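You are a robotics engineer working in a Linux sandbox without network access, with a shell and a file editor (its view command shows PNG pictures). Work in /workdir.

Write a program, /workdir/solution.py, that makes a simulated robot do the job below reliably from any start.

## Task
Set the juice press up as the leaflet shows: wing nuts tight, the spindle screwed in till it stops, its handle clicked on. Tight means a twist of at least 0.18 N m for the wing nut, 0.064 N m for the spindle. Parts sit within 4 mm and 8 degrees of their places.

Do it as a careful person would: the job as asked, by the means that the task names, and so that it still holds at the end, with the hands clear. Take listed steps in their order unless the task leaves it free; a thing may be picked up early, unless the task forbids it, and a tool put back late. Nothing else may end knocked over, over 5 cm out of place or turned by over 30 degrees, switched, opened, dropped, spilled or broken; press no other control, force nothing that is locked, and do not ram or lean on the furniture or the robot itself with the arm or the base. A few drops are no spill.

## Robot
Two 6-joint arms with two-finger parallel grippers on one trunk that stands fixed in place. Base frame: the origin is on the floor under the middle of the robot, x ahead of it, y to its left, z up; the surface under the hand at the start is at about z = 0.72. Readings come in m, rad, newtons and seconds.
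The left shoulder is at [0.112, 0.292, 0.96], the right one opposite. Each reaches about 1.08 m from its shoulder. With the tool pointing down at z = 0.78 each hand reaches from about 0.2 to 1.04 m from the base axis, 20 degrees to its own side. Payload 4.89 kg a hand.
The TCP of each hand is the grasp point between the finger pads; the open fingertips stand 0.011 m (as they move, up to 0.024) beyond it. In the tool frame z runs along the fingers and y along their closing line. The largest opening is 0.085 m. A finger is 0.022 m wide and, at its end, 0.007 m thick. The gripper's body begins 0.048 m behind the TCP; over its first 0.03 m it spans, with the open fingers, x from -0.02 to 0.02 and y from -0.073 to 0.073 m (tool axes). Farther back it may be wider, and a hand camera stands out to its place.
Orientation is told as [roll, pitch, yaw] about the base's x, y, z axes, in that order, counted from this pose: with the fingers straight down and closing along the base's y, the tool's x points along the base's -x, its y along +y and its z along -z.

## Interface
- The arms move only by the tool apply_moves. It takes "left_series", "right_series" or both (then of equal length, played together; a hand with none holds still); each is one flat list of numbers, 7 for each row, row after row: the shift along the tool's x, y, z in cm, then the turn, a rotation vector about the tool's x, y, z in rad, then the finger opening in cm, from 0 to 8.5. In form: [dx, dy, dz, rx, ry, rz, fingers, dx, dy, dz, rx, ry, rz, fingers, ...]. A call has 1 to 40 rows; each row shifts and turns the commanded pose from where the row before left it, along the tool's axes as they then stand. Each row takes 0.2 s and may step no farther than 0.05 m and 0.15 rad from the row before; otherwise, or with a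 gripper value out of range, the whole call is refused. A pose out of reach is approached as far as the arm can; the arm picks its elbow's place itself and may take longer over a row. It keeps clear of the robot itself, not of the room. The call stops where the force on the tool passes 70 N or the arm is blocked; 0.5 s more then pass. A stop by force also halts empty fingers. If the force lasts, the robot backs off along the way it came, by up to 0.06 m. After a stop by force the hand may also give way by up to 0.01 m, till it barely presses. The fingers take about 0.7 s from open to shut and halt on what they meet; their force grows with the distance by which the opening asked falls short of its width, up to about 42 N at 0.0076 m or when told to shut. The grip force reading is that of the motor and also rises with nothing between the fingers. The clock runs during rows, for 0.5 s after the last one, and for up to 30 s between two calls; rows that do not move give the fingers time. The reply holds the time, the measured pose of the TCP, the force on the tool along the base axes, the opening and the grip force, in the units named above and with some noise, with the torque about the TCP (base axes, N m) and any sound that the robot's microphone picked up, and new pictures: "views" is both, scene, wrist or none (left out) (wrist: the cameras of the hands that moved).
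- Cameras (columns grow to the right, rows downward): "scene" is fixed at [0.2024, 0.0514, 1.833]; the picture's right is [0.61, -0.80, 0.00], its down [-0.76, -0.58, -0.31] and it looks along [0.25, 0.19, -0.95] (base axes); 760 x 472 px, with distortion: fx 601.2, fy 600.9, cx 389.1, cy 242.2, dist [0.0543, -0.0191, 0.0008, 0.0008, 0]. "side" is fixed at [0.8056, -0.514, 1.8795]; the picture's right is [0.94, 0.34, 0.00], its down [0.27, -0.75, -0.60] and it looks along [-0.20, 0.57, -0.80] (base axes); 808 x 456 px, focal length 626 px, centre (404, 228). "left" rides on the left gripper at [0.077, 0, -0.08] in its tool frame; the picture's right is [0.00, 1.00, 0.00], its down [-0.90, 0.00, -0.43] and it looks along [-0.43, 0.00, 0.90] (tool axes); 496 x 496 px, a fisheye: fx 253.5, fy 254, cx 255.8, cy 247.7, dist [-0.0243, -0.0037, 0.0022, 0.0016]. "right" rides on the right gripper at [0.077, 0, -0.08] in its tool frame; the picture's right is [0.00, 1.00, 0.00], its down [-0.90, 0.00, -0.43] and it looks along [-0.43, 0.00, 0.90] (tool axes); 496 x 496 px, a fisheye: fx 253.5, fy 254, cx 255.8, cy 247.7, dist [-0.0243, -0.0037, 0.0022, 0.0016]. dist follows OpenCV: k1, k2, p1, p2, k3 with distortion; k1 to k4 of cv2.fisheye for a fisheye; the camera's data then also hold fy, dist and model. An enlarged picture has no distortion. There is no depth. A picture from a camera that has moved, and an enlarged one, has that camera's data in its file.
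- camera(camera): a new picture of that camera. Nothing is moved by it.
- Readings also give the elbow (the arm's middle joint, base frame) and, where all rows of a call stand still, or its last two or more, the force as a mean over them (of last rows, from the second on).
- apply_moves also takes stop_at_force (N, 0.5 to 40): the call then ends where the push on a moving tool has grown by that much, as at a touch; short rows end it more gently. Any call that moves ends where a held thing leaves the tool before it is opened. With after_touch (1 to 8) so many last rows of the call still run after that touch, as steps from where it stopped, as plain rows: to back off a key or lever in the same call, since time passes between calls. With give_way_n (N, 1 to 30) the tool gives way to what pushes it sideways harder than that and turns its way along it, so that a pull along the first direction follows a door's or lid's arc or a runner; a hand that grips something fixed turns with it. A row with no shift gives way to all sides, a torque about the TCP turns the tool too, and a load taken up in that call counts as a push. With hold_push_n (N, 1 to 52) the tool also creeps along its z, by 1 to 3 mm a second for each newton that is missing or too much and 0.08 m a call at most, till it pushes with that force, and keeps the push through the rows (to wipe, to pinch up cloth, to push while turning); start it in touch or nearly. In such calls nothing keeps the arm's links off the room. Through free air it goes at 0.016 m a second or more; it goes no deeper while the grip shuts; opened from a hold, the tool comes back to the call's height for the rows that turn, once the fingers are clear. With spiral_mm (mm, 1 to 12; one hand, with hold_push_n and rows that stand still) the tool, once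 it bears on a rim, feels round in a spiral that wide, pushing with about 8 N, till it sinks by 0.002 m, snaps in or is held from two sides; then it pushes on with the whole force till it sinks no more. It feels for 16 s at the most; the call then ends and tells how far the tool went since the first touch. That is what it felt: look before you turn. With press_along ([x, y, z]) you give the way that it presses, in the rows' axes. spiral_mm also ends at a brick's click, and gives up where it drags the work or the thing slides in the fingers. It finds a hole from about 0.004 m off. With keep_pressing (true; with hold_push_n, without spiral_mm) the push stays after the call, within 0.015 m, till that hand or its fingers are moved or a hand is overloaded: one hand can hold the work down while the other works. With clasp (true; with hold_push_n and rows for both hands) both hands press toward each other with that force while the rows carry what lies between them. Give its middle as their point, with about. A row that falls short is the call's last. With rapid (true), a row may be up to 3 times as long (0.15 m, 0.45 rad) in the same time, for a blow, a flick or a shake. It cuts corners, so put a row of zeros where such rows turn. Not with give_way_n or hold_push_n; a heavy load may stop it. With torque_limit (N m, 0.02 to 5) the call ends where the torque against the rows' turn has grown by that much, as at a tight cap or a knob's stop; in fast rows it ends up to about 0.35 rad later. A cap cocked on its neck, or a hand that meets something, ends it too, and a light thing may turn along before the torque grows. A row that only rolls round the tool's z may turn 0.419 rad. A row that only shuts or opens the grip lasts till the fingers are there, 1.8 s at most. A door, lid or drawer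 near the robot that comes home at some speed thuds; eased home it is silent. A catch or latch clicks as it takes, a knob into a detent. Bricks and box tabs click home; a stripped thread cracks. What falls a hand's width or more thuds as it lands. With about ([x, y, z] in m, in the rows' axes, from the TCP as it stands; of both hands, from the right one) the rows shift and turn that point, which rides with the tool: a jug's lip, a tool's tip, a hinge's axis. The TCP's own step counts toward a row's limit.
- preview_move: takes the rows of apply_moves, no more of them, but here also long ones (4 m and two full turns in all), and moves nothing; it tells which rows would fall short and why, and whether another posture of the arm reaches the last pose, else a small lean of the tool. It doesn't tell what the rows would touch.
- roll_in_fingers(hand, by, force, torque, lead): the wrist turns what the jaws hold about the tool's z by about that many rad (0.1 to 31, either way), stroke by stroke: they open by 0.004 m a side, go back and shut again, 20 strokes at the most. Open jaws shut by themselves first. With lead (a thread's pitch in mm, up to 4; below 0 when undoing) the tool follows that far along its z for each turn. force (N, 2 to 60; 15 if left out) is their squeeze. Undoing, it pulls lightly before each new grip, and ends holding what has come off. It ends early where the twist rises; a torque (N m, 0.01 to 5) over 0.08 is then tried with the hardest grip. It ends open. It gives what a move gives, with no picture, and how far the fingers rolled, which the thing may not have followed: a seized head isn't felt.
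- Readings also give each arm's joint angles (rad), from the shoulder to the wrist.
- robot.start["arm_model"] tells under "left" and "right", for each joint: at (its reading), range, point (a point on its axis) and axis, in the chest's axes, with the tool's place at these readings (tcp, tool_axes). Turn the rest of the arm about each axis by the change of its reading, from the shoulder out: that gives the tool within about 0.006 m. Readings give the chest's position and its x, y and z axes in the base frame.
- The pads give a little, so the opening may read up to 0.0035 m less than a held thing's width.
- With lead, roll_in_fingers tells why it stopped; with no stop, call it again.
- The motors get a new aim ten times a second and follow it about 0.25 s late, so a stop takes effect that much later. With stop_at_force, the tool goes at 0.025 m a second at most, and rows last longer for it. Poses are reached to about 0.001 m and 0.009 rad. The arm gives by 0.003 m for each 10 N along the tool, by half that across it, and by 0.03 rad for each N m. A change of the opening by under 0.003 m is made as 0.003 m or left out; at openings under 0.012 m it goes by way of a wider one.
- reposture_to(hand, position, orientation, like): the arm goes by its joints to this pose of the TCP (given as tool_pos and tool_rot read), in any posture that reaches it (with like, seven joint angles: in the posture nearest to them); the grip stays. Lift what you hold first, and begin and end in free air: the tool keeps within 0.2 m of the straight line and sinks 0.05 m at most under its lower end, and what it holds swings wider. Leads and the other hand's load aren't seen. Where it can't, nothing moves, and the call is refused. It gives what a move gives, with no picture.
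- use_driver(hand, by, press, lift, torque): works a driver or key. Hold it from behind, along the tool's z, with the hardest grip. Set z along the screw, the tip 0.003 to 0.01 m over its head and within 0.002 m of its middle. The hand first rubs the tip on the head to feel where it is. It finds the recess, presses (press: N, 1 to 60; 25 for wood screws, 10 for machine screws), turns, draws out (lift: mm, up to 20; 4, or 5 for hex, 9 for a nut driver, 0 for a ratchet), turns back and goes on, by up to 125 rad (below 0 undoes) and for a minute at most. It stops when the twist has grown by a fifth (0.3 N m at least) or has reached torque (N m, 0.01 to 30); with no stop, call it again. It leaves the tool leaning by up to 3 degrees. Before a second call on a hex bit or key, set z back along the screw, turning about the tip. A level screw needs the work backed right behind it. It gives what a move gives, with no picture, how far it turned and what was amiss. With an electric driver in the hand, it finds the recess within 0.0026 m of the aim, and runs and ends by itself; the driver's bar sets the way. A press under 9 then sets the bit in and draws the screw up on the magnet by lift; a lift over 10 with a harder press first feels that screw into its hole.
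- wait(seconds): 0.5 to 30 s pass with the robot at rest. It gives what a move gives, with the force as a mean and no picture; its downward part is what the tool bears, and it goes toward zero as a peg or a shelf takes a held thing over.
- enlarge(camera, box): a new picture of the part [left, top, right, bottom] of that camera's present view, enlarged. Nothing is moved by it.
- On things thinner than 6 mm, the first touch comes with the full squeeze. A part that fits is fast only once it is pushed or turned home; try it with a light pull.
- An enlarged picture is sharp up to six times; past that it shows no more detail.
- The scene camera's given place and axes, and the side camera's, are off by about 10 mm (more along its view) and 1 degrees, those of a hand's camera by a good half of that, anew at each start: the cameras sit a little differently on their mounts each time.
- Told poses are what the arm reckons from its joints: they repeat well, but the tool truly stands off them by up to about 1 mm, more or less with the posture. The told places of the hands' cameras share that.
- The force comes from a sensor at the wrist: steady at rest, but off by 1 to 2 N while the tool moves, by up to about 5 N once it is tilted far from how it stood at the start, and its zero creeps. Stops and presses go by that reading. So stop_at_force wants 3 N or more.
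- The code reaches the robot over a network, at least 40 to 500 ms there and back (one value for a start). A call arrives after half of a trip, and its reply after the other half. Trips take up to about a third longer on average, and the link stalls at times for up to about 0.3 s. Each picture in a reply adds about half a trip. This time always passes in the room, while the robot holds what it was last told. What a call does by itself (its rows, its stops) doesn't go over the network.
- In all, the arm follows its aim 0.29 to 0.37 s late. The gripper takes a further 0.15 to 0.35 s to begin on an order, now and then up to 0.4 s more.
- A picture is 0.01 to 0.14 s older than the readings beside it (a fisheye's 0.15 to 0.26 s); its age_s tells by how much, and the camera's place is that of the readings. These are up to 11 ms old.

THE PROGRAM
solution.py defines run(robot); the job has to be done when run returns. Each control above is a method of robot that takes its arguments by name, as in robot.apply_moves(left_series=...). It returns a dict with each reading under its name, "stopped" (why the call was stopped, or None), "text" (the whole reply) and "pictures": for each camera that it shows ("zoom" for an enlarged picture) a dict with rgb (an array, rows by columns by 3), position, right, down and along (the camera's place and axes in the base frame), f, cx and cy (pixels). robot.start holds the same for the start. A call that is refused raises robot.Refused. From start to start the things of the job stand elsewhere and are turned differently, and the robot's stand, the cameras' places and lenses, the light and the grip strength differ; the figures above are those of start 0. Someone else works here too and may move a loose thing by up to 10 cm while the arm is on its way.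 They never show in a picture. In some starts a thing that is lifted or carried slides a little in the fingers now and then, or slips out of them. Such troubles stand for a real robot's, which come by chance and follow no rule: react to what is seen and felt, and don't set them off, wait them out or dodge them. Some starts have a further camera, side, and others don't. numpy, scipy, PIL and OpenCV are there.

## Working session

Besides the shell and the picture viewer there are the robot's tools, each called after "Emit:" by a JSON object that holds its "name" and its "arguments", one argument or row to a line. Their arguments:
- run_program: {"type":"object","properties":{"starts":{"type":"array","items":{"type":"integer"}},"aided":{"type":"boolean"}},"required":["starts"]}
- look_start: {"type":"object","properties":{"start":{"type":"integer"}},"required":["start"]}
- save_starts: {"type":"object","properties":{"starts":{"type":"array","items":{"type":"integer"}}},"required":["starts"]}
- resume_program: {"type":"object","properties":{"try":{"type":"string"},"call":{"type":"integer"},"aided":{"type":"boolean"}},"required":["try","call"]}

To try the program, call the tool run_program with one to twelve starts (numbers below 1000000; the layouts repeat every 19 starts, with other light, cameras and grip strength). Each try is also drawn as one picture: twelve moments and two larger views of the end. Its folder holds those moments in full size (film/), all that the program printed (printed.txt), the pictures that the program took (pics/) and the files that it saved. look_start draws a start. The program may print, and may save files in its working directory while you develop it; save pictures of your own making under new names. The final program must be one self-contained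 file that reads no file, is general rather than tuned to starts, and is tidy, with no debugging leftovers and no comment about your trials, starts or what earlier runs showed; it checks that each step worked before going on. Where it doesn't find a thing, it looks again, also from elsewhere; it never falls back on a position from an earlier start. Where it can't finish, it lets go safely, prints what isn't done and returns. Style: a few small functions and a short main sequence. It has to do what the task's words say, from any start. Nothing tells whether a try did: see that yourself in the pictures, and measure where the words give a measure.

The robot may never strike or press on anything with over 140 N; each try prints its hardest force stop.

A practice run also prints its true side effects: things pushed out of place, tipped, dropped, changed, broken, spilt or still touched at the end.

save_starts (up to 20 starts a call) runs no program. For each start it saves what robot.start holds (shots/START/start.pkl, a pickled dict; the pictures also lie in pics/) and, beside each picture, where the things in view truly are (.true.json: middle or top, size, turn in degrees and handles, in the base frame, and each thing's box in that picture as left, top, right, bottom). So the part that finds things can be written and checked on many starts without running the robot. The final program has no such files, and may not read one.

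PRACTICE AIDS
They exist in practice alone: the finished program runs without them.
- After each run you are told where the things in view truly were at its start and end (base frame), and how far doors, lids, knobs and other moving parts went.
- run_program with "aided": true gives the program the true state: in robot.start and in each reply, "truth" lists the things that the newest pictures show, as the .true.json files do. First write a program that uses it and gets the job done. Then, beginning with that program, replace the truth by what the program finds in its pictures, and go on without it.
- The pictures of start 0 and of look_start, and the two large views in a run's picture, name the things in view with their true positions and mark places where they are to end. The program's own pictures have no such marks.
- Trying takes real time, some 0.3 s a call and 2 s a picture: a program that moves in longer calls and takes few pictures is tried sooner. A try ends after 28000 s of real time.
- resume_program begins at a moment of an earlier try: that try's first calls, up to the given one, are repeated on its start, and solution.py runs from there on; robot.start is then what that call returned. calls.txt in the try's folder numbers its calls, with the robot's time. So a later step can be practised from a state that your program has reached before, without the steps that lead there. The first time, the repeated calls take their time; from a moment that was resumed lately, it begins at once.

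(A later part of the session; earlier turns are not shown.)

```bash
cd /workdir; cat src/30_view.py src/40_find.py
```

```text
# ---------------------------------------------------------------- pictures and fitting

# hue range (degrees), least saturation, most saturation, most brightness against the table's
COLOURS = {'red': (-22, 10, 0.48, 1, 9), 'orange': (9, 30, 0.68, 1, 9), 'brass': (30, 62, 0.70, 1, 9),
           'wood': (20, 46, 0.36, 0.70, 9), 'green': (95, 180, 0.22, 1, 9), 'blue': (200, 260, 0.28, 1, 9),
           'black': (-180, 360, 0, 0.45, 0.7), 'grey': (-180, 360, 0, 0.25, 9)}
READING_NOISE = 1.2 * MM, 0.006


def told_pose(picture):
    axes = np.array([picture['right'], picture['down'], picture['along']]).T
    return pose(picture['position'], Rotation.from_matrix(axes).as_rotvec())


class Lens:
    """A hand's camera: its told mount and its error on it, both in the tool frame, and the table's colour in it."""

    def __init__(self, picture, tool):
        self.mount, self.error = inv(tool) @ told_pose(picture), np.eye(4)
        if np.all(np.less(apart(self.mount, MOUNT), READING_NOISE)):
            self.mount = MOUNT
        rgb = picture['rgb'].reshape(-1, 3).astype(np.float32) + 1
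        grey = rgb[(rgb.min(1) > 50) & (rgb.min(1) > 0.7 * rgb.max(1))]
        self.table = np.median(grey, axis=0)


class View:
    """One picture, the tool pose it was taken at, and the jaws that cover some of it."""

    def __init__(self, picture, lens, gap):
        self.data, self.rgb, self.lens = picture, picture['rgb'], lens
        self.tool = told_pose(picture) @ inv(lens.mount)
        self.size, self.maps, self.cover = self.rgb.shape[1::-1], {}, [(jaws(round(gap)), self.tool)]

    @property
    def camera(self):
        return self.tool @ self.lens.error @ self.lens.mount

    @property
    def eye(self):
        return self.camera[:3, 3]

    def project(self, points):
        """Pixel positions of points in the base frame."""
        d, (x, y, z) = self.data, put(inv(self.camera), points).T
        k, r = d.get('dist', np.zeros(5)), np.hypot(x, y) + 1e-12
        if d.get('model') == 'fisheye':
            t = np.arctan2(r, z)
            gain = t * np.polyval([k[3], k[2], k[1], k[0], 1], t * t) / r
        else:
            z = np.maximum(z, 0.01)
            gain = np.polyval([k[4], k[1], k[0], 1], np.minimum(r / z, 1) ** 2) / z
        return np.stack([x * gain * d['f'] + d['cx'], y * gain * d.get('fy', d['f']) + d['cy']], -1) - 0.5

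    def shows(self, pixels, margin=2):
        return np.all((pixels > margin) & (pixels < np.subtract(self.size, margin + 1)), axis=-1)

    def colour(self, name):
        """Map from 0 to 1 of where the picture has this colour."""
        if name not in self.maps:
            rgb = cv2.GaussianBlur(self.rgb.astype(np.float32), (0, 0), 0.8) / self.lens.table
            hue, sat, value = cv2.split(cv2.cvtColor(rgb, cv2.COLOR_RGB2HSV))
            low, high, pale, deep, bright = COLOURS[name]
            hue = (hue - (low + high) / 2 + 180) % 360 - 180
            slack = np.minimum.reduce([((high - low) / 2 - abs(hue)) / 6, (bright - value) / 0.2,
                                       (sat - pale) / 0.1 + (pale == 0), (deep - sat) / 0.1 + (deep == 1)])
            self.maps[name] = np.clip(slack + 0.5, 0, 1)
        return self.maps[name]

    def tones(self, octave):
        """The picture with even noise in light and dark, blurred for a search step of 2**octave."""
        if octave not in self.maps:
            tones = np.sqrt(self.rgb.astype(np.float32) / self.lens.table + 0.02)
            tones = 1.8 * tones - 0.8 * tones.mean(2, keepdims=True)
            self.maps[octave] = cv2.GaussianBlur(tones, (0, 0), 0.7 * 2 ** octave)
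        return self.maps[octave]


def sample(image, pixels):
    return cv2.remap(image, pixels.astype(np.float32), None, cv2.INTER_LINEAR,
                     borderMode=cv2.BORDER_REPLICATE)


class Trace:
    """A model's visible edge samples in one view, and the picture's edges across each of them."""

    def __init__(self, model, T, view, reach, others):
        index, outline = model.seen_edges(T, view.eye, [*others, *view.cover])
        pixels = view.project(put(T, model.edges[index, :3]))
        keep = view.shows(pixels, 4)
        self.view, self.edges, self.pixels, self.weight = view, model.edges[index[keep]], pixels[keep], np.zeros(0)
        if not keep.any():
            return
        points, outline, owner = put(T, self.edges[:, :3]), outline[keep], model.owner[index[keep]]
        along = view.project(points + self.edges[:, 3:6] @ T[:3, :3].T * MM) - self.pixels
        scale = view.data['f'] / np.linalg.norm(points - view.eye, axis=1).mean()
        self.weight = np.sqrt(np.linalg.norm(along, axis=1) * self.edges[:, 13] / MM).clip(0, 5)
        self.weight *= np.where(outline, 1, 0.6)
        along = unit(along)
        across = along[:, ::-1] * [1, -1]
        out = view.project(points + (self.edges[:, 6:9] + self.edges[:, 9:12]) @ T[:3, :3].T * MM)
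        self.across = across * np.where(((out - self.pixels) * across).sum(1) < 0, -1, 1)[:, None]
        self.spread = max(reach * scale, 0.9)
        octave = int(np.clip(np.round(np.log2(self.spread / 4)), 0, 3))
        steps = np.arange(-14, 15) * 2.0 ** octave
        line = self.pixels[:, None] + self.across[:, None] * steps[:, None]
        left, mid, right = (sample(view.tones(octave), line + along[:, None] * s * 1.5 * 2 ** octave)
                            for s in (-1, 0, 1))
        rise = np.linalg.norm(np.gradient(left + mid + right, axis=1), axis=2) / 3
        rise = np.maximum(rise - np.linalg.norm(right - left, axis=2) / 3, 0)
        before, here, after = rise[:, :-2], rise[:, 1:-1], rise[:, 2:]
        shift = np.clip((after - before) / (2 * (2 * here - before - after) + 1e-9), -0.5, 0.5)
        self.offsets = steps[1:-1] + shift * 2 ** octave
        self.strength = ((here >= before) & (here > after)) * here ** 2 / (here ** 2 + 0.03 ** 2)
        for i, solid in enumerate(model.solids):
            rows = (outline | (not solid.drawn)) & (owner == i)
            if solid.colour in COLOURS and rows.any():
                aside = self.across[rows, None] * 2.5 * 2 ** octave
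                inner, outer = (sample(view.colour(solid.colour), line[rows, 1:-1] + s * aside) for s in (-1, 1))
                self.strength[rows] *= 0.25 + 0.75 * (inner if solid.drawn else abs(inner - outer))

    def shifts(self, T):
        return ((self.view.project(put(T, self.edges[:, :3])) - self.pixels) * self.across).sum(1)

    def match(self, T):
        """For each sample: how far the best edge lies from it, and how well that edge supports it."""
        gaps = self.offsets - self.shifts(T)[:, None]
        support = self.strength * np.exp(-0.5 * (gaps / self.spread) ** 2)
        best = np.arange(len(gaps)), support.argmax(1)
        return gaps[best], support[best]


def nudge(model, T, step):
    """T shifted and turned, along the base axes, about the model's middle."""
    middle = put(T, model.middle)
    return pose(middle + step[:3], step[3:]) @ pose(-middle) @ T


def fit(model, T, views, freedom, reaches, others=(), mount=()):
    """Moves a model onto its edges in the views; returns the pose and a score from 0 to 1.

    freedom is how far the pose may be off (3 shifts, 3 turns) and reaches are the search widths,
    coarse to fine. If the mount is given a freedom too, the camera's error is solved for as well.
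    """
    spread, error = np.r_[freedom, mount] + 1e-7, views[0].lens.error
    state, score = np.zeros(len(spread)), 0

    def placed(state):
        if len(mount):
            views[0].lens.error = pose(state[6:9], state[9:]) @ error
        return nudge(model, T, state[:6])

    for reach in reaches:
        traces = [Trace(model, placed(state), view, reach, others) for view in views]
        traces = [t for t in traces if len(t.edges)]
        if sum(len(t.edges) for t in traces) < 12:
            return placed(state), 0
        slopes = np.array([np.concatenate([t.shifts(at) / t.spread for at in [placed(state + step)] for t in traces])
                           for step in np.eye(len(state)) * 1e-5]).T / 1e-5
        for _ in range(4):
            at = placed(state)
            gaps, support = np.hstack([np.divide(t.match(at), [[t.spread], [1]]) for t in traces])
            weight = np.concatenate([t.weight for t in traces])
            pull = slopes.T * support * weight / 4
            state = state + np.linalg.solve(pull @ slopes + np.diag(spread ** -2.0),
                                            pull @ gaps - state / spread ** 2)
        score = support @ weight / weight.sum()
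    return placed(state), score


# ---------------------------------------------------------------- searching by colour and outline

def outline_mask(size, pixels):
    mask = np.zeros(size[::-1], np.uint8)
    hull = cv2.convexHull(np.round(np.clip(pixels, -3000, 3000) * 8).astype(np.int32))
    return cv2.fillConvexPoly(mask, hull, 1, shift=3) > 0


def free_pixels(view, things, colour):
    """1 where neither the hand nor a known thing of this colour shows in the view."""
    taken = np.zeros(view.size[::-1], np.uint8)
    solids = [(s, T) for model, T in things for s in model.solids if colour and s.colour == colour]
    for solid, T in solids + [(s, T) for model, T in view.cover for s in model.solids]:
        corners = put(T, solid.corners)
        if ((corners - view.eye) @ view.camera[:3, 2]).min() > 0.01:
            taken |= outline_mask(view.size, view.project(corners))
    return 1 - cv2.dilate(taken, np.ones((3, 3), np.uint8)).astype(np.float32)


def grain(image):
    """The direction of the edge at each pixel, as a vector of the doubled angle, no longer than 1."""
    dy, dx = np.gradient(np.atleast_3d(image), axis=(0, 1))
    xx, yy, xy = ((a * b).sum(2) for a, b in ((dx, dx), (dy, dy), (dx, dy)))
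    return np.dstack([xx - yy, 2 * xy]) / (xx + yy + 0.03 ** 2)[..., None]


class Grid:
    """A level square raster over the table."""

    def __init__(self, middle, half, step):
        line = np.arange(-int(half / step), int(half / step) + 1) * step
        self.step, self.xy = step, np.stack(np.meshgrid(middle[0] + line, middle[1] + line), -1)

    def spread(self, function, z):
        """A smooth function of points, over the raster at height z."""
        sparse = np.c_[cv2.resize(self.xy, (64, 64)).reshape(-1, 2), np.full(64 * 64, z)]
        return cv2.resize(function(sparse).reshape(64, 64, -1), self.xy.shape[:2])

    def gather(self, views, weights, colour, z):
        """Where the views show a colour, and their grain, laid on the plane at height z."""
        total, count = np.array([0.035, 0, 0]), 0.1
        for view, weight in zip(views, weights):
            pixels = self.spread(view.project, z)
            weight = (sample(weight, pixels) * view.shows(pixels))[..., None]
            tones = sample(view.tones(int(self.step > 2 * MM)), pixels)
            total = total + np.dstack([sample(view.colour(colour or 'grey'), pixels), grain(tones)]) * weight
            count = count + weight
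        return (total / count).astype(np.float32)


def template(model, T, step):
    """Weights for a gathered raster that answer to the model as seen from above."""
    half = int((model.radius + 8 * MM) / step)
    size, middle = (2 * half + 1,) * 2, put(T, model.middle)[:2]
    paint, palette = np.zeros(size), [0, *COLOURS, None]
    for solid in sorted(model.solids, key=lambda s: put(T, s.corners)[:, 2].max()):
        mask = outline_mask(size, (put(T, solid.corners)[:, :2] - middle) / step + half)
        for bore in solid.bore_corners if abs(T[2, 2]) > 0.9 else ():
            mask &= ~outline_mask(size, (put(T, bore)[:, :2] - middle) / step + half)
        paint[mask] = palette.index(solid.colour)
    own = np.uint8(paint == palette.index(model.colour)) * bool(model.colour)
    ring = cv2.dilate(own, np.ones((2 * int(np.ceil(5 * MM / step)) + 1,) * 2, np.uint8)) - own
    edges = cv2.GaussianBlur(grain(paint), (0, 0), 0.8)
    return np.float32(np.dstack([own / (own.sum() + 1) - 0.7 * ring / (ring.sum() + 1), edges / np.hypot(*edges.T).sum()]))


def resting(model, rest, floor):
    """The pose in which the model lies in this turn with its middle over the origin."""
    x, y, _ = put(rest, model.middle)
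    return pose((-x, -y, floor - put(rest, model.corners)[:, 2].min())) @ rest


def matches(model, rest, views, middle, half, floors, known=()):
    """Poses in which the model's look from above matches the views, with how well, best first."""
    grid, found = Grid(middle, half + model.radius, np.clip(model.radius / 18, 1.4 * MM, 4 * MM)), []
    weights = [free_pixels(view, known, model.colour) for view in views]
    sweep = 360 if abs(rest[2, 2]) < 0.99 else 360 // model.fold if model.fold and model is not PAN else 1
    poses = [spin(Z, a) @ resting(model, rest, 0) for a in range(0, sweep, 12)]
    kernels = [template(model, T, grid.step) for T in poses]
    edges = model.edges[model.seen_edges(poses[0], Z)[0]]
    height = np.average(put(poses[0], edges[:, :3])[:, 2], weights=edges[:, 13])
    for floor in floors:
        image = grid.gather(views, weights, model.colour, floor + height)
        for T, kernel in zip(poses, kernels):
            match = sum(cv2.filter2D(image[..., k], -1, kernel[..., k], borderType=cv2.BORDER_CONSTANT) for k in range(3))
            peaks = np.argwhere((match == cv2.dilate(match, np.ones((9, 9)))) & (match > 0.15))
            found += [(pose((*grid.xy[i, j], floor)) @ T, match[i, j])
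                      for i, j in sorted(peaks, key=lambda peak: -match[tuple(peak)])[:8]]
    return sorted(found, key=lambda match: -match[1])


def distinct(model, found, count=4):
    """The best few of some matches that differ from each other in place or in the way they lie."""
    poses, found = [], sorted(found, key=lambda match: -match[1])
    for T, match in found:
        if len(poses) < count and match > 0.6 * found[0][1] and not any(
                np.linalg.norm(put(T - other, model.middle)[:2]) < min(model.radius, 0.06)
                and T[:3, 2] @ other[:3, 2] > 0.6 for other in poses):
            poses.append(T)
    return poses
```

```bash
cd /workdir; cat src/50_hand.py src/60_cell.py
```

```text
# ---------------------------------------------------------------- the arms and their hands

DOWN = spin(Y, 180)
ARM_REACH, ARM_GIRTH, ROLL_RANGE = 0.81, 0.056, 2.95
CAMERA, SIGHT = MOUNT[:3, 3], MOUNT[:3, 2]


def gaze(yaw, slant):
    """The turn of the tool in which its camera looks toward yaw, this far off the vertical."""
    return spin(Z, yaw) @ spin(Y, 25.5 - slant) @ DOWN


def raised(T, height):
    return pose(Z * height) @ T


class Arm:
    """The build of an arm, with its elbow up and its forearm on the outer side of the tool."""

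    def __init__(self, name):
        self.name, self.side = name, 1 if name == 'left' else -1
        self.base = np.array([0.06, 0.42 * self.side, 0.96])

    def posture(self, T):
        """For a tool pose: the wrist's three joints, out to the forearm's end, and the wrist's roll."""
        wrist, (a, b, c) = T[:3, 3] - 0.242 * T[:3, 2], T[:3, 2]
        x, y, _ = wrist - self.base
        heading = np.arctan2(y, x) + self.side * np.arcsin(min(0.134 / np.hypot(x, y), 1))
        u, v = -np.sin(heading), np.cos(heading)
        out = unit(np.array([-c * v, c * u, a * v - b * u]))
        joints = wrist + np.array([0 * out, -0.1 * out, -0.1 * out + 0.127 * self.side * np.array([u, v, 0])])
        return joints, np.arctan2(out @ T[:3, 1], -out @ T[:3, 0])

    def roll(self, T):
        return self.posture(T)[1]

    def rolled(self, T, roll):
        return T @ pose(turn=Z * (roll - self.roll(T)))

    def forearm(self, T):
        """Points in the wrist's joints and along the forearm."""
        wrist, bend, end = self.posture(T)[0]
        way, length = unit(end - self.base), np.linalg.norm(end - self.base)
        along = min((0.425 ** 2 + length ** 2 - 0.392 ** 2) / (2 * length), 0.425)
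        elbow = self.base + along * way + np.sqrt(0.425 ** 2 - along ** 2) * unit(Z - way[2] * way)
        corner = 1.1 * bend - 0.1 * wrist
        return np.vstack([np.linspace(wrist - 0.02 * T[:3, 2], corner, 4),
                          np.linspace(corner, 1.16 * end - 0.16 * bend, 5), np.linspace(end, elbow, 12)])

    def overreach(self, T):
        return np.linalg.norm(self.posture(T)[0][2] - self.base) - ARM_REACH

    def reachable(self, T):
        (wrist, bend, end), roll = self.posture(T)
        return (0.22 < np.linalg.norm(end - self.base) < ARM_REACH and abs(roll) < ROLL_RANGE
                and min(wrist[0], T[0, 3]) > 0.26 and abs(unit(end - bend) @ T[:3, 2]) < 0.85)

    def within_reach(self, T):
        """The pose, drawn level toward the shoulder as far as the arm needs."""
        for _ in range(6):
            T = pose(unit((self.base - T[:3, 3]) * [1, 1, 0]) * max(self.overreach(T) + 0.02, 0)) @ T
        return T

    def leg(self, A, B, step=0.045):
        """Poses, a row apart, on the straight way from A to B that keeps the wrist's roll in range."""
        swing = np.cross(A[:3, 2], B[:3, 2])
        swing = unit(swing) * np.arctan2(np.linalg.norm(swing), A[:3, 2] @ B[:3, 2])
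        first, last = self.roll(A), self.roll(B)
        count = max(int(np.ceil(max(apart(A, B)[0] / step, apart(A, B)[1] / 0.14))), 1)
        while True:
            path = [self.rolled(pose(A[:3, 3] + s * (B[:3, 3] - A[:3, 3]), swing * s) @ pose(turn=turn_of(A)),
                                first + s * (last - first)) for s in np.linspace(0, 1, count + 1)]
            if max(apart(*pair)[1] for pair in itertools.pairwise(path)) < 0.145:
                return path[1:]
            count += 1 + count // 8


class Hand(Arm):
    """One hand: T is where it is, aim where it was sent, gap and opening are the same for its fingers (mm)."""

    def __init__(self, robot, name):
        super().__init__(name)
        self.note(robot.start)
        self.robot, self.picture = robot, robot.start['pictures'][name]
        self.lens, self.opening = Lens(self.picture, self.T), 85

    def note(self, reply):
        self.reply, self.gap = reply, reply[f'{self.name}_finger_gap'] / MM
        self.twist = reply[f'{self.name}_ft_torque'][2]
        turn = Rotation.from_euler('xyz', reply[f'{self.name}_tool_rot']).as_rotvec()
        self.aim = self.T = pose(reply[f'{self.name}_tool_pos'], turn) @ DOWN
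        return reply.get('stopped')

    def play(self, path, **options):
        """Runs through poses a row apart; tells why it was stopped, if it was."""
        path = [self.aim, *path]
        for i in range(0, len(path) - 1, 40):
            steps = [inv(A) @ B for A, B in itertools.pairwise(path[i:i + 41])]
            rows = [float(v) for step in steps for v in (*step[:3, 3] * 100, *turn_of(step), self.opening / 10)]
            stopped = self.note(self.robot.apply_moves(**{f'{self.name}_series': rows}, **options))
            if stopped or 'spiral_mm' in options:
                return stopped
            self.aim = path[i:i + 41][-1]
            if 'hold_push_n' in options:
                self.aim = raised(self.aim, (self.T - self.aim)[2, 3])

    def move(self, *poses, step=0.045, rest=3, **options):
        """Goes straight from pose to pose, and rests for some rows."""
        path = [self.aim]
        for T in poses:
            path += self.leg(path[-1], T, step)
        stopped = self.play(path[1:] + path[-1:] * rest, **options)
        if rest and not stopped:
            self.settle()
        return stopped

    def settle(self):
        """Takes where the free hand has come to rest as its aim, so that the next move makes up for the lag."""
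        self.aim = pose(self.T[:3, 3], turn_of(self.aim @ pose(turn=0.3 * turn_of(inv(self.aim) @ self.T))))

    def twirl(self, angle, step, **options):
        """Rolls the wrist by an angle, clockwise as the hand sees it."""
        angles = np.linspace(0, angle, int(abs(angle) / step) + 2)[1:]
        return self.play([self.aim @ pose(turn=Z * a) for a in (*angles, angle, angle)], **options)

    def fingers(self, opening):
        self.opening = float(np.clip(opening, 0, 85))
        self.play([self.aim] * 2)

    def spread(self, opening):
        """Sets the empty fingers to an opening, unless they have it."""
        if abs(self.gap - opening) > 2:
            self.fingers(opening)

    def look(self, point, radius):
        """A picture of what lies within a radius round a point."""
        eye = View(self.picture, self.lens, self.gap)
        eye.tool = self.T
        half = max(int(eye.data['f'] * np.arctan2(radius, np.linalg.norm(point - eye.eye))), 36)
        if half > 135:
            picture = self.robot.camera(camera=self.name)['pictures'][self.name]
        else:
            u, v = np.clip(eye.project(point), half, np.subtract(eye.size, half)).astype(int).tolist()
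            picture = self.robot.enlarge(camera=self.name, box=[u - half, v - half, u + half, v + half])['pictures']['zoom']
        return View(picture, self.lens, self.gap)


# ---------------------------------------------------------------- the workplace

TURNS = [spin(Z, a) @ spin(Y, tilt) @ spin(Z, yaw - a) @ DOWN for tilt in (0, 13, 26, 39, 52)
         for a in range(0, 360 if tilt else 1, 30) for yaw in range(0, 360, 30)]
ROOMY, BRUSHING = 0.6 * MM, -1.5 * MM
SIDESTEPS = [np.eye(4), pose(0.03 * Z), *[pose(put(spin(Z, a), reach * X + 0.005 * Z))
                                          for reach in (0.02, 0.04, 0.07, 0.12) for a in range(0, 360, 45)]]


def cheapest(offers, surcharge, limit=np.inf):
    """Of (cost, item) offers, the one under a limit that is cheapest once a slow surcharge is added."""
    choice = None
    for cost, item in sorted(offers, key=lambda offer: offer[0]):
        if cost >= limit:
            break
        extra, result = surcharge(item, limit - cost)
        if cost + extra < limit:
            limit, choice = cost + extra, result
    return limit, choice


class Part:
    """A thing and its pose, if known.

    hold is its pose in the tool frame while it is held, tried are the grips tried on it, and margin
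    is the least gap round the hand that takes it. It is lost from a fall until it is seen again.
    """

    def __init__(self, model):
        self.model, self.T, self.hold, self.tried, self.margin = model, None, None, [], ROOMY
        self.seated = self.lost = False

    @property
    def middle(self):
        return put(self.T, self.model.middle)

    @property
    def rests(self):
        """The turns in which it may lie, the nearest to its present one first."""
        return sorted(self.model.rests, key=lambda rest: abs(lean(rest) - lean(self.T)))


class Cell:
    """All that is known to stand on the bench, and the ways of the working hand among it."""

    def __init__(self, robot):
        self.left, self.right = Hand(robot, 'left'), Hand(robot, 'right')
        self.hand, self.held = self.left, None
        self.parts = [Part(model) for model in (
            FRAME, BOARD, BEAM, PAN, BASKET, PLATE, BEAKER, DISC, SPINDLE, HANDLE, NUT, NUT, WASHER, WASHER)]
        self.frame, self.board = self.parts[:2]

    @property
    def table(self):
        return self.frame.T[2, 3]

    def loose(self, *without):
        """The parts that are still to be fitted."""
        return [part for part in self.parts[2:] if not part.seated and part not in without]

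    def things(self, *without):
        """Models and poses of all that stands about."""
        things = [(p.model, p.T) for p in self.parts if p.T is not None and p not in (self.held, *without)]
        return things if self.frame.T is None else [(BENCH, self.frame.T), *things]

    def bench_room(self, points):
        """How far points over the table are from its front edge and from the fixed things on it."""
        points = put(inv(self.frame.T), points)
        return np.min([points[:, 0] - TABLE_EDGE * MM, *[s.distance(points) for s in BENCH.solids[1:]]], axis=0)

    def room(self, T, opening, *without):
        """Gaps round the open hand at a tool pose; negative if the arm cannot go there."""
        if not self.hand.reachable(T):
            return np.array([-1.0])
        idle = self.right if self.hand is self.left else self.left
        things, arm = [*self.things(*without), (IDLE_HAND, idle.T)], self.hand.forearm(T)
        if any(model.distance(at, arm).min() < ARM_GIRTH for model, at in things
               if at[2, 3] + 2 * model.radius > arm[:, 2].min() - ARM_GIRTH):
            return np.array([-1.0])
        return gaps(gripper(round(opening)), T, things)

    def clearance(self, T, gap, load):
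        """The least gap round the hand, and round its load of (part, hold) pairs, at a tool pose."""
        parts = [part for part, _ in load]
        return min([self.room(T, gap, *parts).min(),
                    *[gaps(part.model, T @ hold, self.things(part)).min() for part, hold in load]])

    def clear(self, A, B, need, gap, load):
        return all(self.clearance(T, gap, load) >= need for T in self.hand.leg(A, B, 0.012 if need < FAR else 0.03))

    def way_out(self, T, gap, load):
        """A pose beside a tool pose, or that pose, from which the way up is clear; None if there is none."""
        need = np.clip(self.clearance(T, gap, load) - MM, -3 * MM, 1.5 * MM)
        for aside in (shift @ T for shift in SIDESTEPS):
            top = self.hand.within_reach(raised(aside, max(self.table + 0.3 - aside[2, 3], 0.05)))
            if self.clear(T, aside, need, gap, load) and self.clear(aside, top, need, gap, load):
                return aside

    def route(self, B):
        """Waypoints to a tool pose: straight if that is clear, else up, across and down."""
        hand, floor = self.hand, self.table + 0.12
        A, shape = hand.aim, (hand.gap, [(self.held, self.held.hold)] if self.held else [])
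        near = min(A[2, 3], B[2, 3]) > floor or np.linalg.norm((A - B)[:2, 3]) < 0.1
        if near and self.clear(A, B, max(min(self.clearance(T, *shape) for T in (A, B)) - MM, MM), *shape):
            return [B]
        ends = [self.way_out(T, *shape) for T in (A, B)]
        tops = max(A[2, 3], B[2, 3], floor + 0.02) + np.arange(0, 0.32, 0.03)
        for need, top in itertools.product((FAR, 4 * MM, MM), tops):
            over = [hand.within_reach(raised(T, top - T[2, 3])) for T in ends if T is not None]
            home = hand.rolled(pose((0.45, self.frame.T[1, 3] - 0.2 + 0.1 * hand.side, top)) @ DOWN, 0)
            for way in (over, [over[0], home, over[1]]) if len(over) == 2 else ():
                if all(self.clear(*pair, need, *shape) for pair in itertools.pairwise([way[0], *way])):
                    return [ends[0], *way, ends[1], B]
        raise Trouble('there is no free way for the arm')

    def travel(self, B):
        """Goes to a tool pose; slowly and by feel while a part that fell may stand anywhere."""
        care = {'stop_at_force': 12} if any(part.lost for part in self.parts) else {}
        stopped = self.hand.move(*self.route(B), **care)
        if not stopped and 3 * MM < apart(self.hand.T, B)[0] < 0.03:
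            stopped = self.hand.move(B, **care)
        if stopped or apart(self.hand.T, B)[0] > 5 * MM:
            raise Trouble(f'the arm did not arrive: {stopped}')

    def hidden(self, part, eye):
        """The share of a part that other things hide from an eye."""
        points = put(part.T, part.model.skin[part.model.skin @ part.T[2, :3] > part.model.middle @ part.T[2, :3] - 2 * MM])
        return np.mean(np.any([model.hides(T, points, eye) for model, T in self.things(part)], axis=0))

    def view(self, point, radius, distance, wish, part=None, earlier=()):
        """Pictures a point from a free pose, turned about as wished, with a new and open view of a part."""
        def surcharge(turn, limit):
            sight = put(turn, SIGHT)
            T = pose(point - put(turn, CAMERA + distance * SIGHT)) @ turn
            cost = sum(20 * max(0.45 - np.linalg.norm(sight - unit(point - view.eye)), 0) for view in earlier)
            if part and cost < limit:
                cost += 8 * self.hidden(part, point - distance * sight)
            return cost if cost < limit and self.room(T, 85).min() >= FAR else np.inf, T

        T = cheapest([(apart(turn, wish)[1] + 2 * np.linalg.norm(put(turn, SIGHT) - put(wish, SIGHT)), turn)
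                      for turn in (wish, *TURNS) if put(turn, SIGHT)[2] < -0.6], surcharge)[1]
        if T is None:
            raise Trouble('there is no free place to look from')
        self.travel(T)
        self.hand.spread(85)
        return self.hand.look(point, radius)
```

```bash
cd /workdir; cat src/70_survey.py src/80_grips.py
```

```text
# ---------------------------------------------------------------- finding the press and its parts

def freedom(across, up, tilt, yaw):
    """How far a pose may be off, from mm and degrees."""
    return np.r_[np.array([across, across, up]) * MM, np.radians([tilt, tilt, yaw])]


def best(fits):
    return max(fits, key=lambda found: found[1], default=(None, 0))


def park(cell, hand):
    """Takes a hand out of the other's way."""
    y = -0.48 if hand is cell.right else cell.frame.T[1, 3] + 0.1
    home = pose((0.36, y, 1.3)) @ DOWN
    if hand.move(*(cell.route(home) if hand is cell.hand else [home])):
        raise Trouble(f'the {hand.name} arm could not be moved aside')


def work_with(cell, hand):
    """Changes hands; a camera that is used for the first time is calibrated on the frame."""
    if hand is not cell.hand:
        park(cell, cell.hand)
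        cell.hand = hand
    if not hand.lens.error[:3, 3].any():
        calibrate(cell, scan(cell, FRAME_VIEWS), freedom(0.3, 0.3, 0, 0.1))


def find_frame(cell):
    """Looks over the table, from several places if need be, for the press frame."""
    hand = cell.hand
    for x, y, yaw in ((0.45, 0.22, 0), (0.55, 0.1, 20), (0.45, 0.0, -20), (0.65, 0.25, 0)):
        hand.move(pose((x, y, 1.16)) @ gaze(yaw, 15))
        ahead = np.array([x + 0.2, y, 0.72])
        for T in distinct(FRAME, matches(FRAME, np.eye(4), [hand.look(ahead, 1)], ahead, 0.35, [ahead[2]])):
            view, base = hand.look(put(T, FRAME.middle), 0.24), pose(FRAME.solids[0].middle)
            T, score = best(fit(FRAME, T @ base @ spin(Z, turn) @ inv(base), [view], freedom(25, 10, 1, 8),
                                np.array([20, 12, 8, 5, 3, 2, 1]) * MM) for turn in range(0, 360, 90))
            if score > 0.3:
                cell.frame.T = level(T)
                return view
    raise Trouble('the press frame was not found')


# Point in the frame, radius and distance (mm), then the yaw and slant of the gaze (degrees).
WIDE_VIEWS = [((-20, 0, 90), 190, 370, -80, 30), ((-200, 180, 0), 240, 460, 0, 5),
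              ((-20, 0, 90), 170, 330, 0, 48), ((-200, -190, 0), 240, 460, 0, 5),
              ((0, -230, 0), 240, 460, 45, 5), ((-20, 0, 90), 200, 450, 90, 35),
              ((-20, 0, 90), 190, 330, 155, 5), ((20, 190, 0), 240, 460, 70, 10)]
FRAME_VIEWS = [((-20, 0, 90), 170, 330, 10, 45), ((-40, -120, 40), 240, 420, 40, 25),
               ((-20, 0, 90), 170, 330, 90, 45), ((-20, -60, 60), 220, 360, 140, 25)]


def scan(cell, views=WIDE_VIEWS):
    return [cell.view(put(cell.frame.T, np.array(at) * MM), radius * MM, distance * MM, gaze(yaw, slant))
            for at, radius, distance, yaw, slant in views]


def calibrate(cell, views, slack):
    """Finds the camera's error on its mount from the frame and the open pads; returns the frame's pose."""
    hand, others = cell.hand, cell.things(cell.frame)[1:]
    pads = [hand.look(put(hand.T, np.array([0, y, -0.008])), 0.04) for y in (-0.046, 0.046)]
    pads[0].cover = pads[1].cover = []
    T = fit(FRAME, cell.frame.T, views, slack, narrowing(10, 1), others, freedom(8, 8, 1, 1))[0]
    merit = fit(OPEN_PADS, pads[0].tool, pads, np.zeros(6), narrowing(5, 0.25), (), freedom(4, 4, 0, 0))[1]
    T, score = fit(FRAME, T, views, slack, narrowing(3), others, freedom(0, 0, 0.5, 0.5))
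    if min(score, merit) < 0.3:
        hand.lens.error = np.eye(4)
        raise Trouble(f'the {hand.name} camera could not be calibrated')
    return T


def survey(cell):
    """Finds the frame, calibrates the left camera on it, and notes where the parts lie."""
    park(cell, cell.right)
    views = [find_frame(cell), *scan(cell)]
    cell.frame.T = calibrate(cell, views, freedom(15, 10, 0, 3))
    take_stock(cell, views[1:], cell.parts[1:])


def take_stock(cell, views, parts):
    """Notes where parts lie on the table; what the wide views leave in doubt is looked at closely."""
    for part in parts:
        part.T, score = likeliest(cell, part, spot(cell, part, views, put(cell.frame.T, -0.11 * X), 0.38), views)
        if score < 0.38 and part is not cell.board and not verified(cell, part, part.T):
            with contextlib.suppress(Trouble):
                search(cell, part, None)


OTHER_TURNS = {BOARD: [(0, 0, 180)], BEAM: [(25, 0, 0), (-25, 0, 0), (0, 10, 0), (0, -10, 0)],
               NUT: [(30, 0, 0), (-30, 0, 0), (0, 0, 30), (0, 0, -30), (0, 25, 0), (0, -25, 0)]}


def narrowing(first, last=0.5):
    """Search widths from first down to last mm."""
    return np.geomspace(first, last, int(np.log(first / last) / 0.45) + 2) * MM


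def refit(model, T, views, others):
    """Fits a part that lies near a pose, from other heights and turns too while the fit is poor."""
    views = [view for view in views if view.shows(view.project(put(T, model.middle)), -30)]
    slack, fits = np.clip(model.radius / MM / 5, 4, 10), []
    turns = OTHER_TURNS.get(model, [(25, 0, 0), (-25, 0, 0), (0, 25, 0), (0, -25, 0)])
    starts = [(0, (0, 0, 0)), *[(0, turn) for turn in turns], (8, (0, 0, 0)), (-8, (0, 0, 0))]
    for i, (rise, turn) in enumerate(starts + starts[1:] if views else ()):
        if i == len(starts):
            T = best(fits)[0]
        back = np.mean([unit(view.eye - T[:3, 3]) for view in views], axis=0)
        at = nudge(model, T, np.r_[back * rise * MM, T[:3, :3] @ np.radians(turn)])
        at, score = fit(model, at, views, freedom(slack, slack, 10, 10), narrowing(slack, 2), others)
        if model is PAN and score > 0.3 and len(views) > 1:
            at = best(fit(SPOUT, at @ spin(Z, a), views, freedom(0, 0, 0, 4), [2 * MM], [(PAN, at @ spin(Z, a)), *others])
                      for a in range(0, 360, 6))[0]
        at, score = fit(model, at, views, freedom(3, 3, 5, 5), narrowing(1.3), others)
        taken = any(other is model and np.linalg.norm(put(at, model.middle) - put(there, model.middle)) < model.radius / 2
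                    for other, there in others)
        fits.append((at, 0 if taken else score))
        if not (0.15 if i < len(turns) else 0.3) < best(fits)[1] < 0.58:
            break
    return best(fits)


def steadied(cell, part, T, score, views):
    """A fitted pose, stood level on the table, the board or the frame's base if the views allow that."""
    under = np.array([[*T[:2, 3], cell.table + 4 * MM]])
    floor = cell.table + max([0, *[model.solids[0].corners[:, 2].max() for model, at in cell.things(part)
                                   if model in (FRAME, BOARD) and model.distance(at, under) < 0]])
    if lean(T) > 7 or abs(T[2, 3] - floor) > 4 * MM:
        return T
    top = pose(2 * part.model.middle)
    flat = level(T @ top) @ inv(top)
    flat, merit = fit(part.model, raised(flat, floor - flat[2, 3]), views, freedom(3, 0.5, 0, 3), narrowing(1.3), cell.things(part)[1:])
    return flat if merit > 0.8 * score else T


def oddness(cell, part, T):
    """A cost for a pose that lies inside fixed things or hangs in the air."""
    fixed, any_thing = (gaps(part.model, T, cell.things(part, *left_out)).min() / MM for left_out in (cell.loose(), ()))
    return 0.02 * max(-fixed - 3, 0) + 0.008 * max(any_thing - 3, 0)


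def evidence(cell, part, T, score, views):
    """How much speaks for a fitted pose: the more edges it explains, the better."""
    shown = sum(Trace(part.model, T, view, MM, cell.things(part)[1:]).weight.sum() for view in views)
    return (score - 0.2 - oddness(cell, part, T)) * np.sqrt(shown)


def spot(cell, part, views, middle, half, heights=(0, 8, 17)):
    """Fits of a part in an area of the views, at some heights (mm) over the table."""
    model, others, fits = part.model, cell.things(part)[1:], []
    floors = cell.table + np.array(heights) * MM
    for rest in model.rests if part.lost or model in (BEAM, NUT) else model.rests[:1]:
        found = [(T, match - oddness(cell, part, T)) for T, match in matches(model, rest, views, middle, half, floors, others)[:90]
                 if cell.bench_room(np.array([put(T, model.middle)])) > 5 * MM]
        fits += [refit(model, T, views, others) for T in distinct(model, found)]
    return fits


def likeliest(cell, part, fits, views):
    """Of some fits, the one with the most evidence, and its score."""
    fits = [(T, score) for T, score in fits if score > 0.2 and any(abs(lean(T) - lean(rest)) < 50 for rest in part.model.rests)]
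    if not fits:
        return None, 0
    T, score = max(fits, key=lambda found: evidence(cell, part, *found, views))
    return steadied(cell, part, T, score, views), score - oddness(cell, part, T)


def recheck(cell, part, views):
    """Refits a part near where it was; False if the newest view does not show it there."""
    others, height = cell.things(part)[1:], (put(part.T, part.model.corners)[:, 2].min() - cell.table) / MM
    fits = [refit(part.model, part.T, views, others)]
    if fits[0][1] < 0.58 or part.lost:
        fits += spot(cell, part, views, part.middle, 0.015, height + np.array([-8, 0, 8]))
    T, score = likeliest(cell, part, fits, views)
    least = 0.5 if part.model is WASHER else 0.39
    if score < least or fit(part.model, T, views[-1:], freedom(0.3, 0.3, 0.3, 0.3), [0.7 * MM], others)[1] < least:
        return False
    part.T = T
    return True


def close_looks(cell, part):
    """Two close views of a part, from different sides."""
    heading = np.degrees(np.arctan2(-cell.hand.T[0, 1], cell.hand.T[1, 1]))
    views = []
    for slant in (0, 32):
        views.append(cell.view(part.middle, part.model.radius + 0.05, 0.27 + part.model.radius / 2,
                               gaze(heading, slant), part, views))
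    return views


def verified(cell, part, T):
    """Close views of a part if it does lie near a pose; else None, and its pose is forgotten."""
    part.T = T
    if T is not None:
        views = close_looks(cell, part)
        if recheck(cell, part, views):
            return views
    part.T = None


def wide_looks(cell, last):
    """Areas to search, as (views, middle, half the width): round a last pose, the table, then it bit by bit."""
    def area(middle):
        return [cell.view(middle, 0.19, 0.4, gaze(yaw, slant)) for yaw, slant in ((0, 0), (40, 25))], middle, 0.15

    if last is not None:
        yield area(np.r_[last[:2, 3], cell.table])
    yield scan(cell), put(cell.frame.T, -0.11 * X), 0.38
    for x, y in itertools.product((-0.3, -0.07, 0.16), (-0.25, 0, 0.25)):
        yield area(put(cell.frame.T, np.array([x, y, 0])))


def sightings(cell, part, views, middle, half):
    """Where a part most likely lies in an area, on the table and on the press; the better one first."""
    finds = [spot(cell, part, views, middle, half)]
    if np.linalg.norm((middle - cell.frame.middle)[:2]) < half + 0.1:
        top = max([cell.table + 0.075, *[p.T[2, 3] + 2 * p.model.middle[2] for p in cell.parts if p.seated]])
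        finds.append(spot(cell, part, views, cell.frame.middle, 0.11, np.arange(BASE_TOP, (top - cell.table) / MM + 10, 12.5)))
    return sorted((likeliest(cell, part, fits, views) for fits in finds), key=lambda found: -found[1])


def search(cell, part, last):
    """Looks for a part, first round where it was last; returns close views of it."""
    for area in wide_looks(cell, last):
        for T, _ in sightings(cell, part, *area):
            if close := verified(cell, part, T):
                return close
    raise Trouble(f'the {part.model.name} was not found')


def find(cell, part):
    """Brings the poses of a part and of its neighbours up to date; returns close views of it."""
    last = part.T
    views = verified(cell, part, last) or search(cell, part, last)
    part.lost = False
    for other in cell.loose(part):
        if other.T is not None and all(view.shows(view.project(other.middle), 20) for view in views):
            recheck(cell, other, views)
    return views


# ---------------------------------------------------------------- choosing grips

HOVER, LIFT, LET_GO = 0.06, 0.02, 6
Grip = collections.namedtuple('Grip', 'T width opening cost')
ROUND, HALVES = [spin(Z, a) for a in range(0, 360, 15)], [np.eye(4), spin(Z, 180)]
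ACROSS, TILTS = [spin(Z, 90), spin(Z, -90)], (0, 12, -12, 24, -24, 35, -35, 45, -45)


def grips(frames, width, bites, tilts=TILTS, shifts=(0,), spare=14, cost=0):
    """Grips that close along the y of some frames in a part; the tips go a bite (mm) past them."""
    return [Grip(frame @ DOWN @ spin(Y, tilt) @ pose(np.array([shift, 0, bite - fingertip(width)]) * MM),
                 width, width + spare, cost + 0.5 * rank + abs(shift) / 12)
            for frame in frames for tilt in tilts for shift in shifts for rank, bite in enumerate(bites)]


def around(turns, x=0, y=0, z=0):
    """Frames at a point (mm), turned about the part's axis, and turned round if it is off that axis."""
    return [turn @ pose(np.array([x, y, z]) * MM) @ half for turn in turns for half in (HALVES if x or y else HALVES[:1])]


def wing_grips(slope, width, cost):
    frames = [half @ pose((0, 0, (14 - slope / 20) * MM)) @ spin(Y, slope) @ turn for half in HALVES for turn in ACROSS]
    tilts = either_way(0, 15, 30, *range(45, 140, 9), 150, 180)
    return grips(frames[:4 if slope else 2], width, (6.5, 4.5, 3, 1), tilts, (0, 3, -3, 6, -6), 10, cost)


def end_grips(length, bites):
    frames = [pose((0, 0, length / 2 * MM)) @ spin(X, a) @ half for a in (90, -90) for half in HALVES]
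    return grips(frames, length, bites, TILTS, (0, 4, -4), 10, 4)


def bar_grips(x, width, cost):
    frames = [frame @ spin(X, a) for frame in around(HALVES, x=x, z=10) for a in (0, *either_way(15, 30, 45, 60, 75))]
    return grips(frames, width, (6, 3), (0, *either_way(20, 40)), spare=10, cost=cost)


def either_way(*angles):
    return [side * angle for angle in angles for side in (1, -1)]


GRIPS = {
    BEAKER: grips(around(ROUND, z=28), 43, (10, 5), (*TILTS, *either_way(55, 135))),
    PAN: grips(around(ROUND, y=52.6, z=16), 4, (9, 4), spare=16)
         + grips(around(HALVES[:1], x=-66, z=8.8), 10.4, (4, 2), either_way(118, 135, 150, 170), (0, 2, -2)),
    DISC: grips(around(ROUND, z=5), 60, (3.2, 0.5), spare=12),
    BASKET: grips(around(ROUND, y=42.8, z=68), 4, (7, 3), spare=16)
            + grips(around(ROUND, y=42.8, z=66), 5, (8, 5), either_way(45, 60), (7, -7), 16),
    PLATE: grips(around(ROUND, z=21), 24, (10, 5, 2), (*TILTS, 52, -52))
           + grips([frame @ spin(X, -90) @ half for frame in around(ROUND, y=34, z=4)[::2] for half in HALVES], 8, (8, 4), (0,))
           + grips(around(ROUND, z=4), 80, (8,), either_way(105, 120, 140, 160), spare=5, cost=2),
    BEAM: [grip for x in (0, 15, 30, 45) for grip in grips(around(HALVES, x=x, z=8), 28, (5, 2, -1), cost=x / 15)]
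          + grips(around(ROUND, z=22), 26, (4.5, 2.5), spare=10, cost=2)
          + grips(around(ACROSS, z=22), 26, (6, 4), either_way(58, 70), (8, -8), 10, 2)
          + grips([frame @ spin(X, 90) @ half for frame in around(HALVES, x=27, y=9, z=8) for half in HALVES], 16, (6, 3), cost=2),
    WASHER: grips(around(ROUND, z=1.6), 24, (3.4, 0.7), TILTS[:7], (0, 5, -5, 8, -8), 12),
    NUT: wing_grips(0, 37.6, 0) + wing_grips(29, 34.4, 4) + end_grips(21, (6.5, 4.5)) + end_grips(12, (-3, -4.5)),
    SPINDLE: grips(around(ROUND, z=93), 28, (9, 5), (*TILTS, *either_way(6, 55, 70, 90)))
             + grips(around(ROUND, z=66), 11, (5, 2), either_way(60, 72, 90), cost=2),
    HANDLE: [grip for a in (0, 20, -20)
             for grip in grips(around([h @ spin(Z, a) for h in HALVES], z=9), 26, (7, 4, 1), cost=abs(a) / 10)]
            + grips(around(HALVES, z=9), 26, (4, 2), either_way(118, 128, 138, 150, 170), (0, 4, -4))
            + bar_grips(26.5, 9.5, 4) + bar_grips(46.2, 15.4, 6),
}


def backed(T, distance, part=None):
    """A tool pose drawn up in the plane of the pads, or along the fingers where a part overhangs its grip."""
    overhung = part and part.model in (BASKET, PLATE) and lean(part.T) > 60
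    return pose(distance * (-T[:3, 2] if overhung else unit(Z - T[2, 1] * T[:3, 1]))) @ T


def awkwardness(T, arm, roll):
    """A cost for bringing the arm, from a roll of its wrist, to a tool pose; inf if it cannot work there."""
    if lean(T @ DOWN) > 80 or not arm.reachable(T) or not arm.reachable(backed(T, HOVER)):
        return np.inf
    return ((lean(T @ DOWN) / 30) ** 2 + 30 * max(arm.overreach(T) + 0.02, 0)
            + max(abs(arm.roll(T)) - 2.4, 0) + abs(arm.roll(T) - roll) / 5)


def tightness(T, cell, part, shut, opening, least):
    """A cost for how hemmed in the hand is on its way to a tool pose; inf if it does not fit."""
    cost = 0
    for distance, gap in ((0, shut), (4 * MM, opening), (20 * MM, opening), (40 * MM, opening), (HOVER, opening)):
        room = cell.room(backed(T, distance, part), gap, part)
        if room.min() < least:
            return np.inf
        cost += (np.clip(1 - room / (7 * MM), 0, 1) ** 2).sum() * (distance > 0) + max(ROOMY - room.min(), 0) / MM
    return cost


def best_goal(cell, part, grip, goals, limit, known, least=ROOMY):
    """The cost and the pose of the goal at which a part in this grip is set down best."""
    def once(function, T, *more):
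        key = function, (T.round(4) + 0).tobytes()
        if key not in known:
            known[key] = function(T, *more)
        return known[key]

    offers = [(cost + 0.6 * once(awkwardness, goal @ grip.T, cell.hand, 0), goal) for cost, goal in goals]
    return cheapest(offers, lambda goal, _: (
        once(tightness, goal @ grip.T, cell, part, grip.width, grip.width + LET_GO, least), goal), limit)


def lift_for(cell, part):
    """How far a part has to rise to come off a post or out of a socket."""
    things = cell.things(part)
    return next((h for h in LIFT * np.arange(1, 3, 0.5) if gaps(part.model, raised(part.T, h), things).min() > 4 * MM), LIFT)


def plan(cell, part, goals):
    """The cheapest grip with room for the hand both where the part lies and at one of the goals; its cost first."""
    def surcharge(grip, limit):
        T = part.T @ grip.T
        cost = tightness(T, cell, part, grip.width, grip.opening, part.margin)
        if cost >= limit or gaps(jaws(round(grip.opening)), T, [(part.model, part.T)]).min() < MM:
            return np.inf, None
        rest, goal = best_goal(cell, part, grip, goals, limit - cost, known)
        if (goal is None or cell.way_out(backed(T, HOVER, part), grip.opening, []) is None
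                or cell.way_out(raised(T, lift), grip.width, [(part, inv(grip.T))]) is None):
            return np.inf, None
        return cost + rest, grip

    if min(gaps(part.model, raised(part.T, h * MM), cell.things(part)).min() for h in (7, 14, 20)) < -2.5 * MM:
        return np.inf, None
    roll, lift, known = cell.hand.roll(cell.hand.aim), lift_for(cell, part), {}
    return cheapest([(grip.cost + awkwardness(part.T @ grip.T, cell.hand, roll)
                      + sum(np.sum(grip.T[:3, :3] * T[:3, :3]) > 2.8 for T in part.tried), grip)
                     for grip in GRIPS[part.model] if lean(goals[0][1] @ grip.T @ DOWN) < 80], surcharge)


def effort(cell, hand, part, T, goals):
    """What it would cost a hand to take a part from a pose to one of the goals; inf if it cannot."""
    actual, (cell.hand, part.T) = (cell.hand, part.T), (hand, T)
    cost = plan(cell, part, goals)[0] if goals else np.inf
    cell.hand, part.T = actual
    return cost


def free_places(cell, part, rest):
    """Poses, with costs, in which a part can be put down for a while: on the bare table, or in its socket."""
    model, F = part.model, cell.frame.T
    if model is SPINDLE and lean(rest) == 0:
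        return [(0, cell.board.T @ pose(SOCKET) @ turn) for turn in ROUND if cell.board.T is not None]
    spots = put(F, np.array([(x, y, 0.004) for x in np.arange(-0.37, 0.1, 0.02) for y in np.arange(-0.32, 0.3, 0.02)]))
    room = np.min([cell.bench_room(spots), *[m.distance(T, spots) for m, T in cell.things(part)[1:]]], axis=0) - model.radius
    cost = (2 * np.linalg.norm(spots - part.middle, axis=1) + 5 * np.maximum(spots[:, 0] - F[0, 3] + 0.2, 0)
            + 20 * np.maximum(0.08 - room, 0) + np.where(room < 0.015, np.inf, 0))
    places = []
    while len(places) < 48 and np.isfinite(cost.min()):
        x, y, _ = spots[cost.argmin()]
        if cell.room(pose((x, y, cell.table + 0.06)) @ DOWN, 60, part).min() > 0 and cell.left.overreach(pose((x, y, cell.table)) @ DOWN) < -0.1:
            places += [(cost.min(), pose((x, y, 0)) @ resting(model, turn @ rest, cell.table + MM)) for turn in ROUND[::2]]
        cost[np.linalg.norm(spots[:, :2] - (x, y), axis=1) < 0.07] = np.inf
    return places
```

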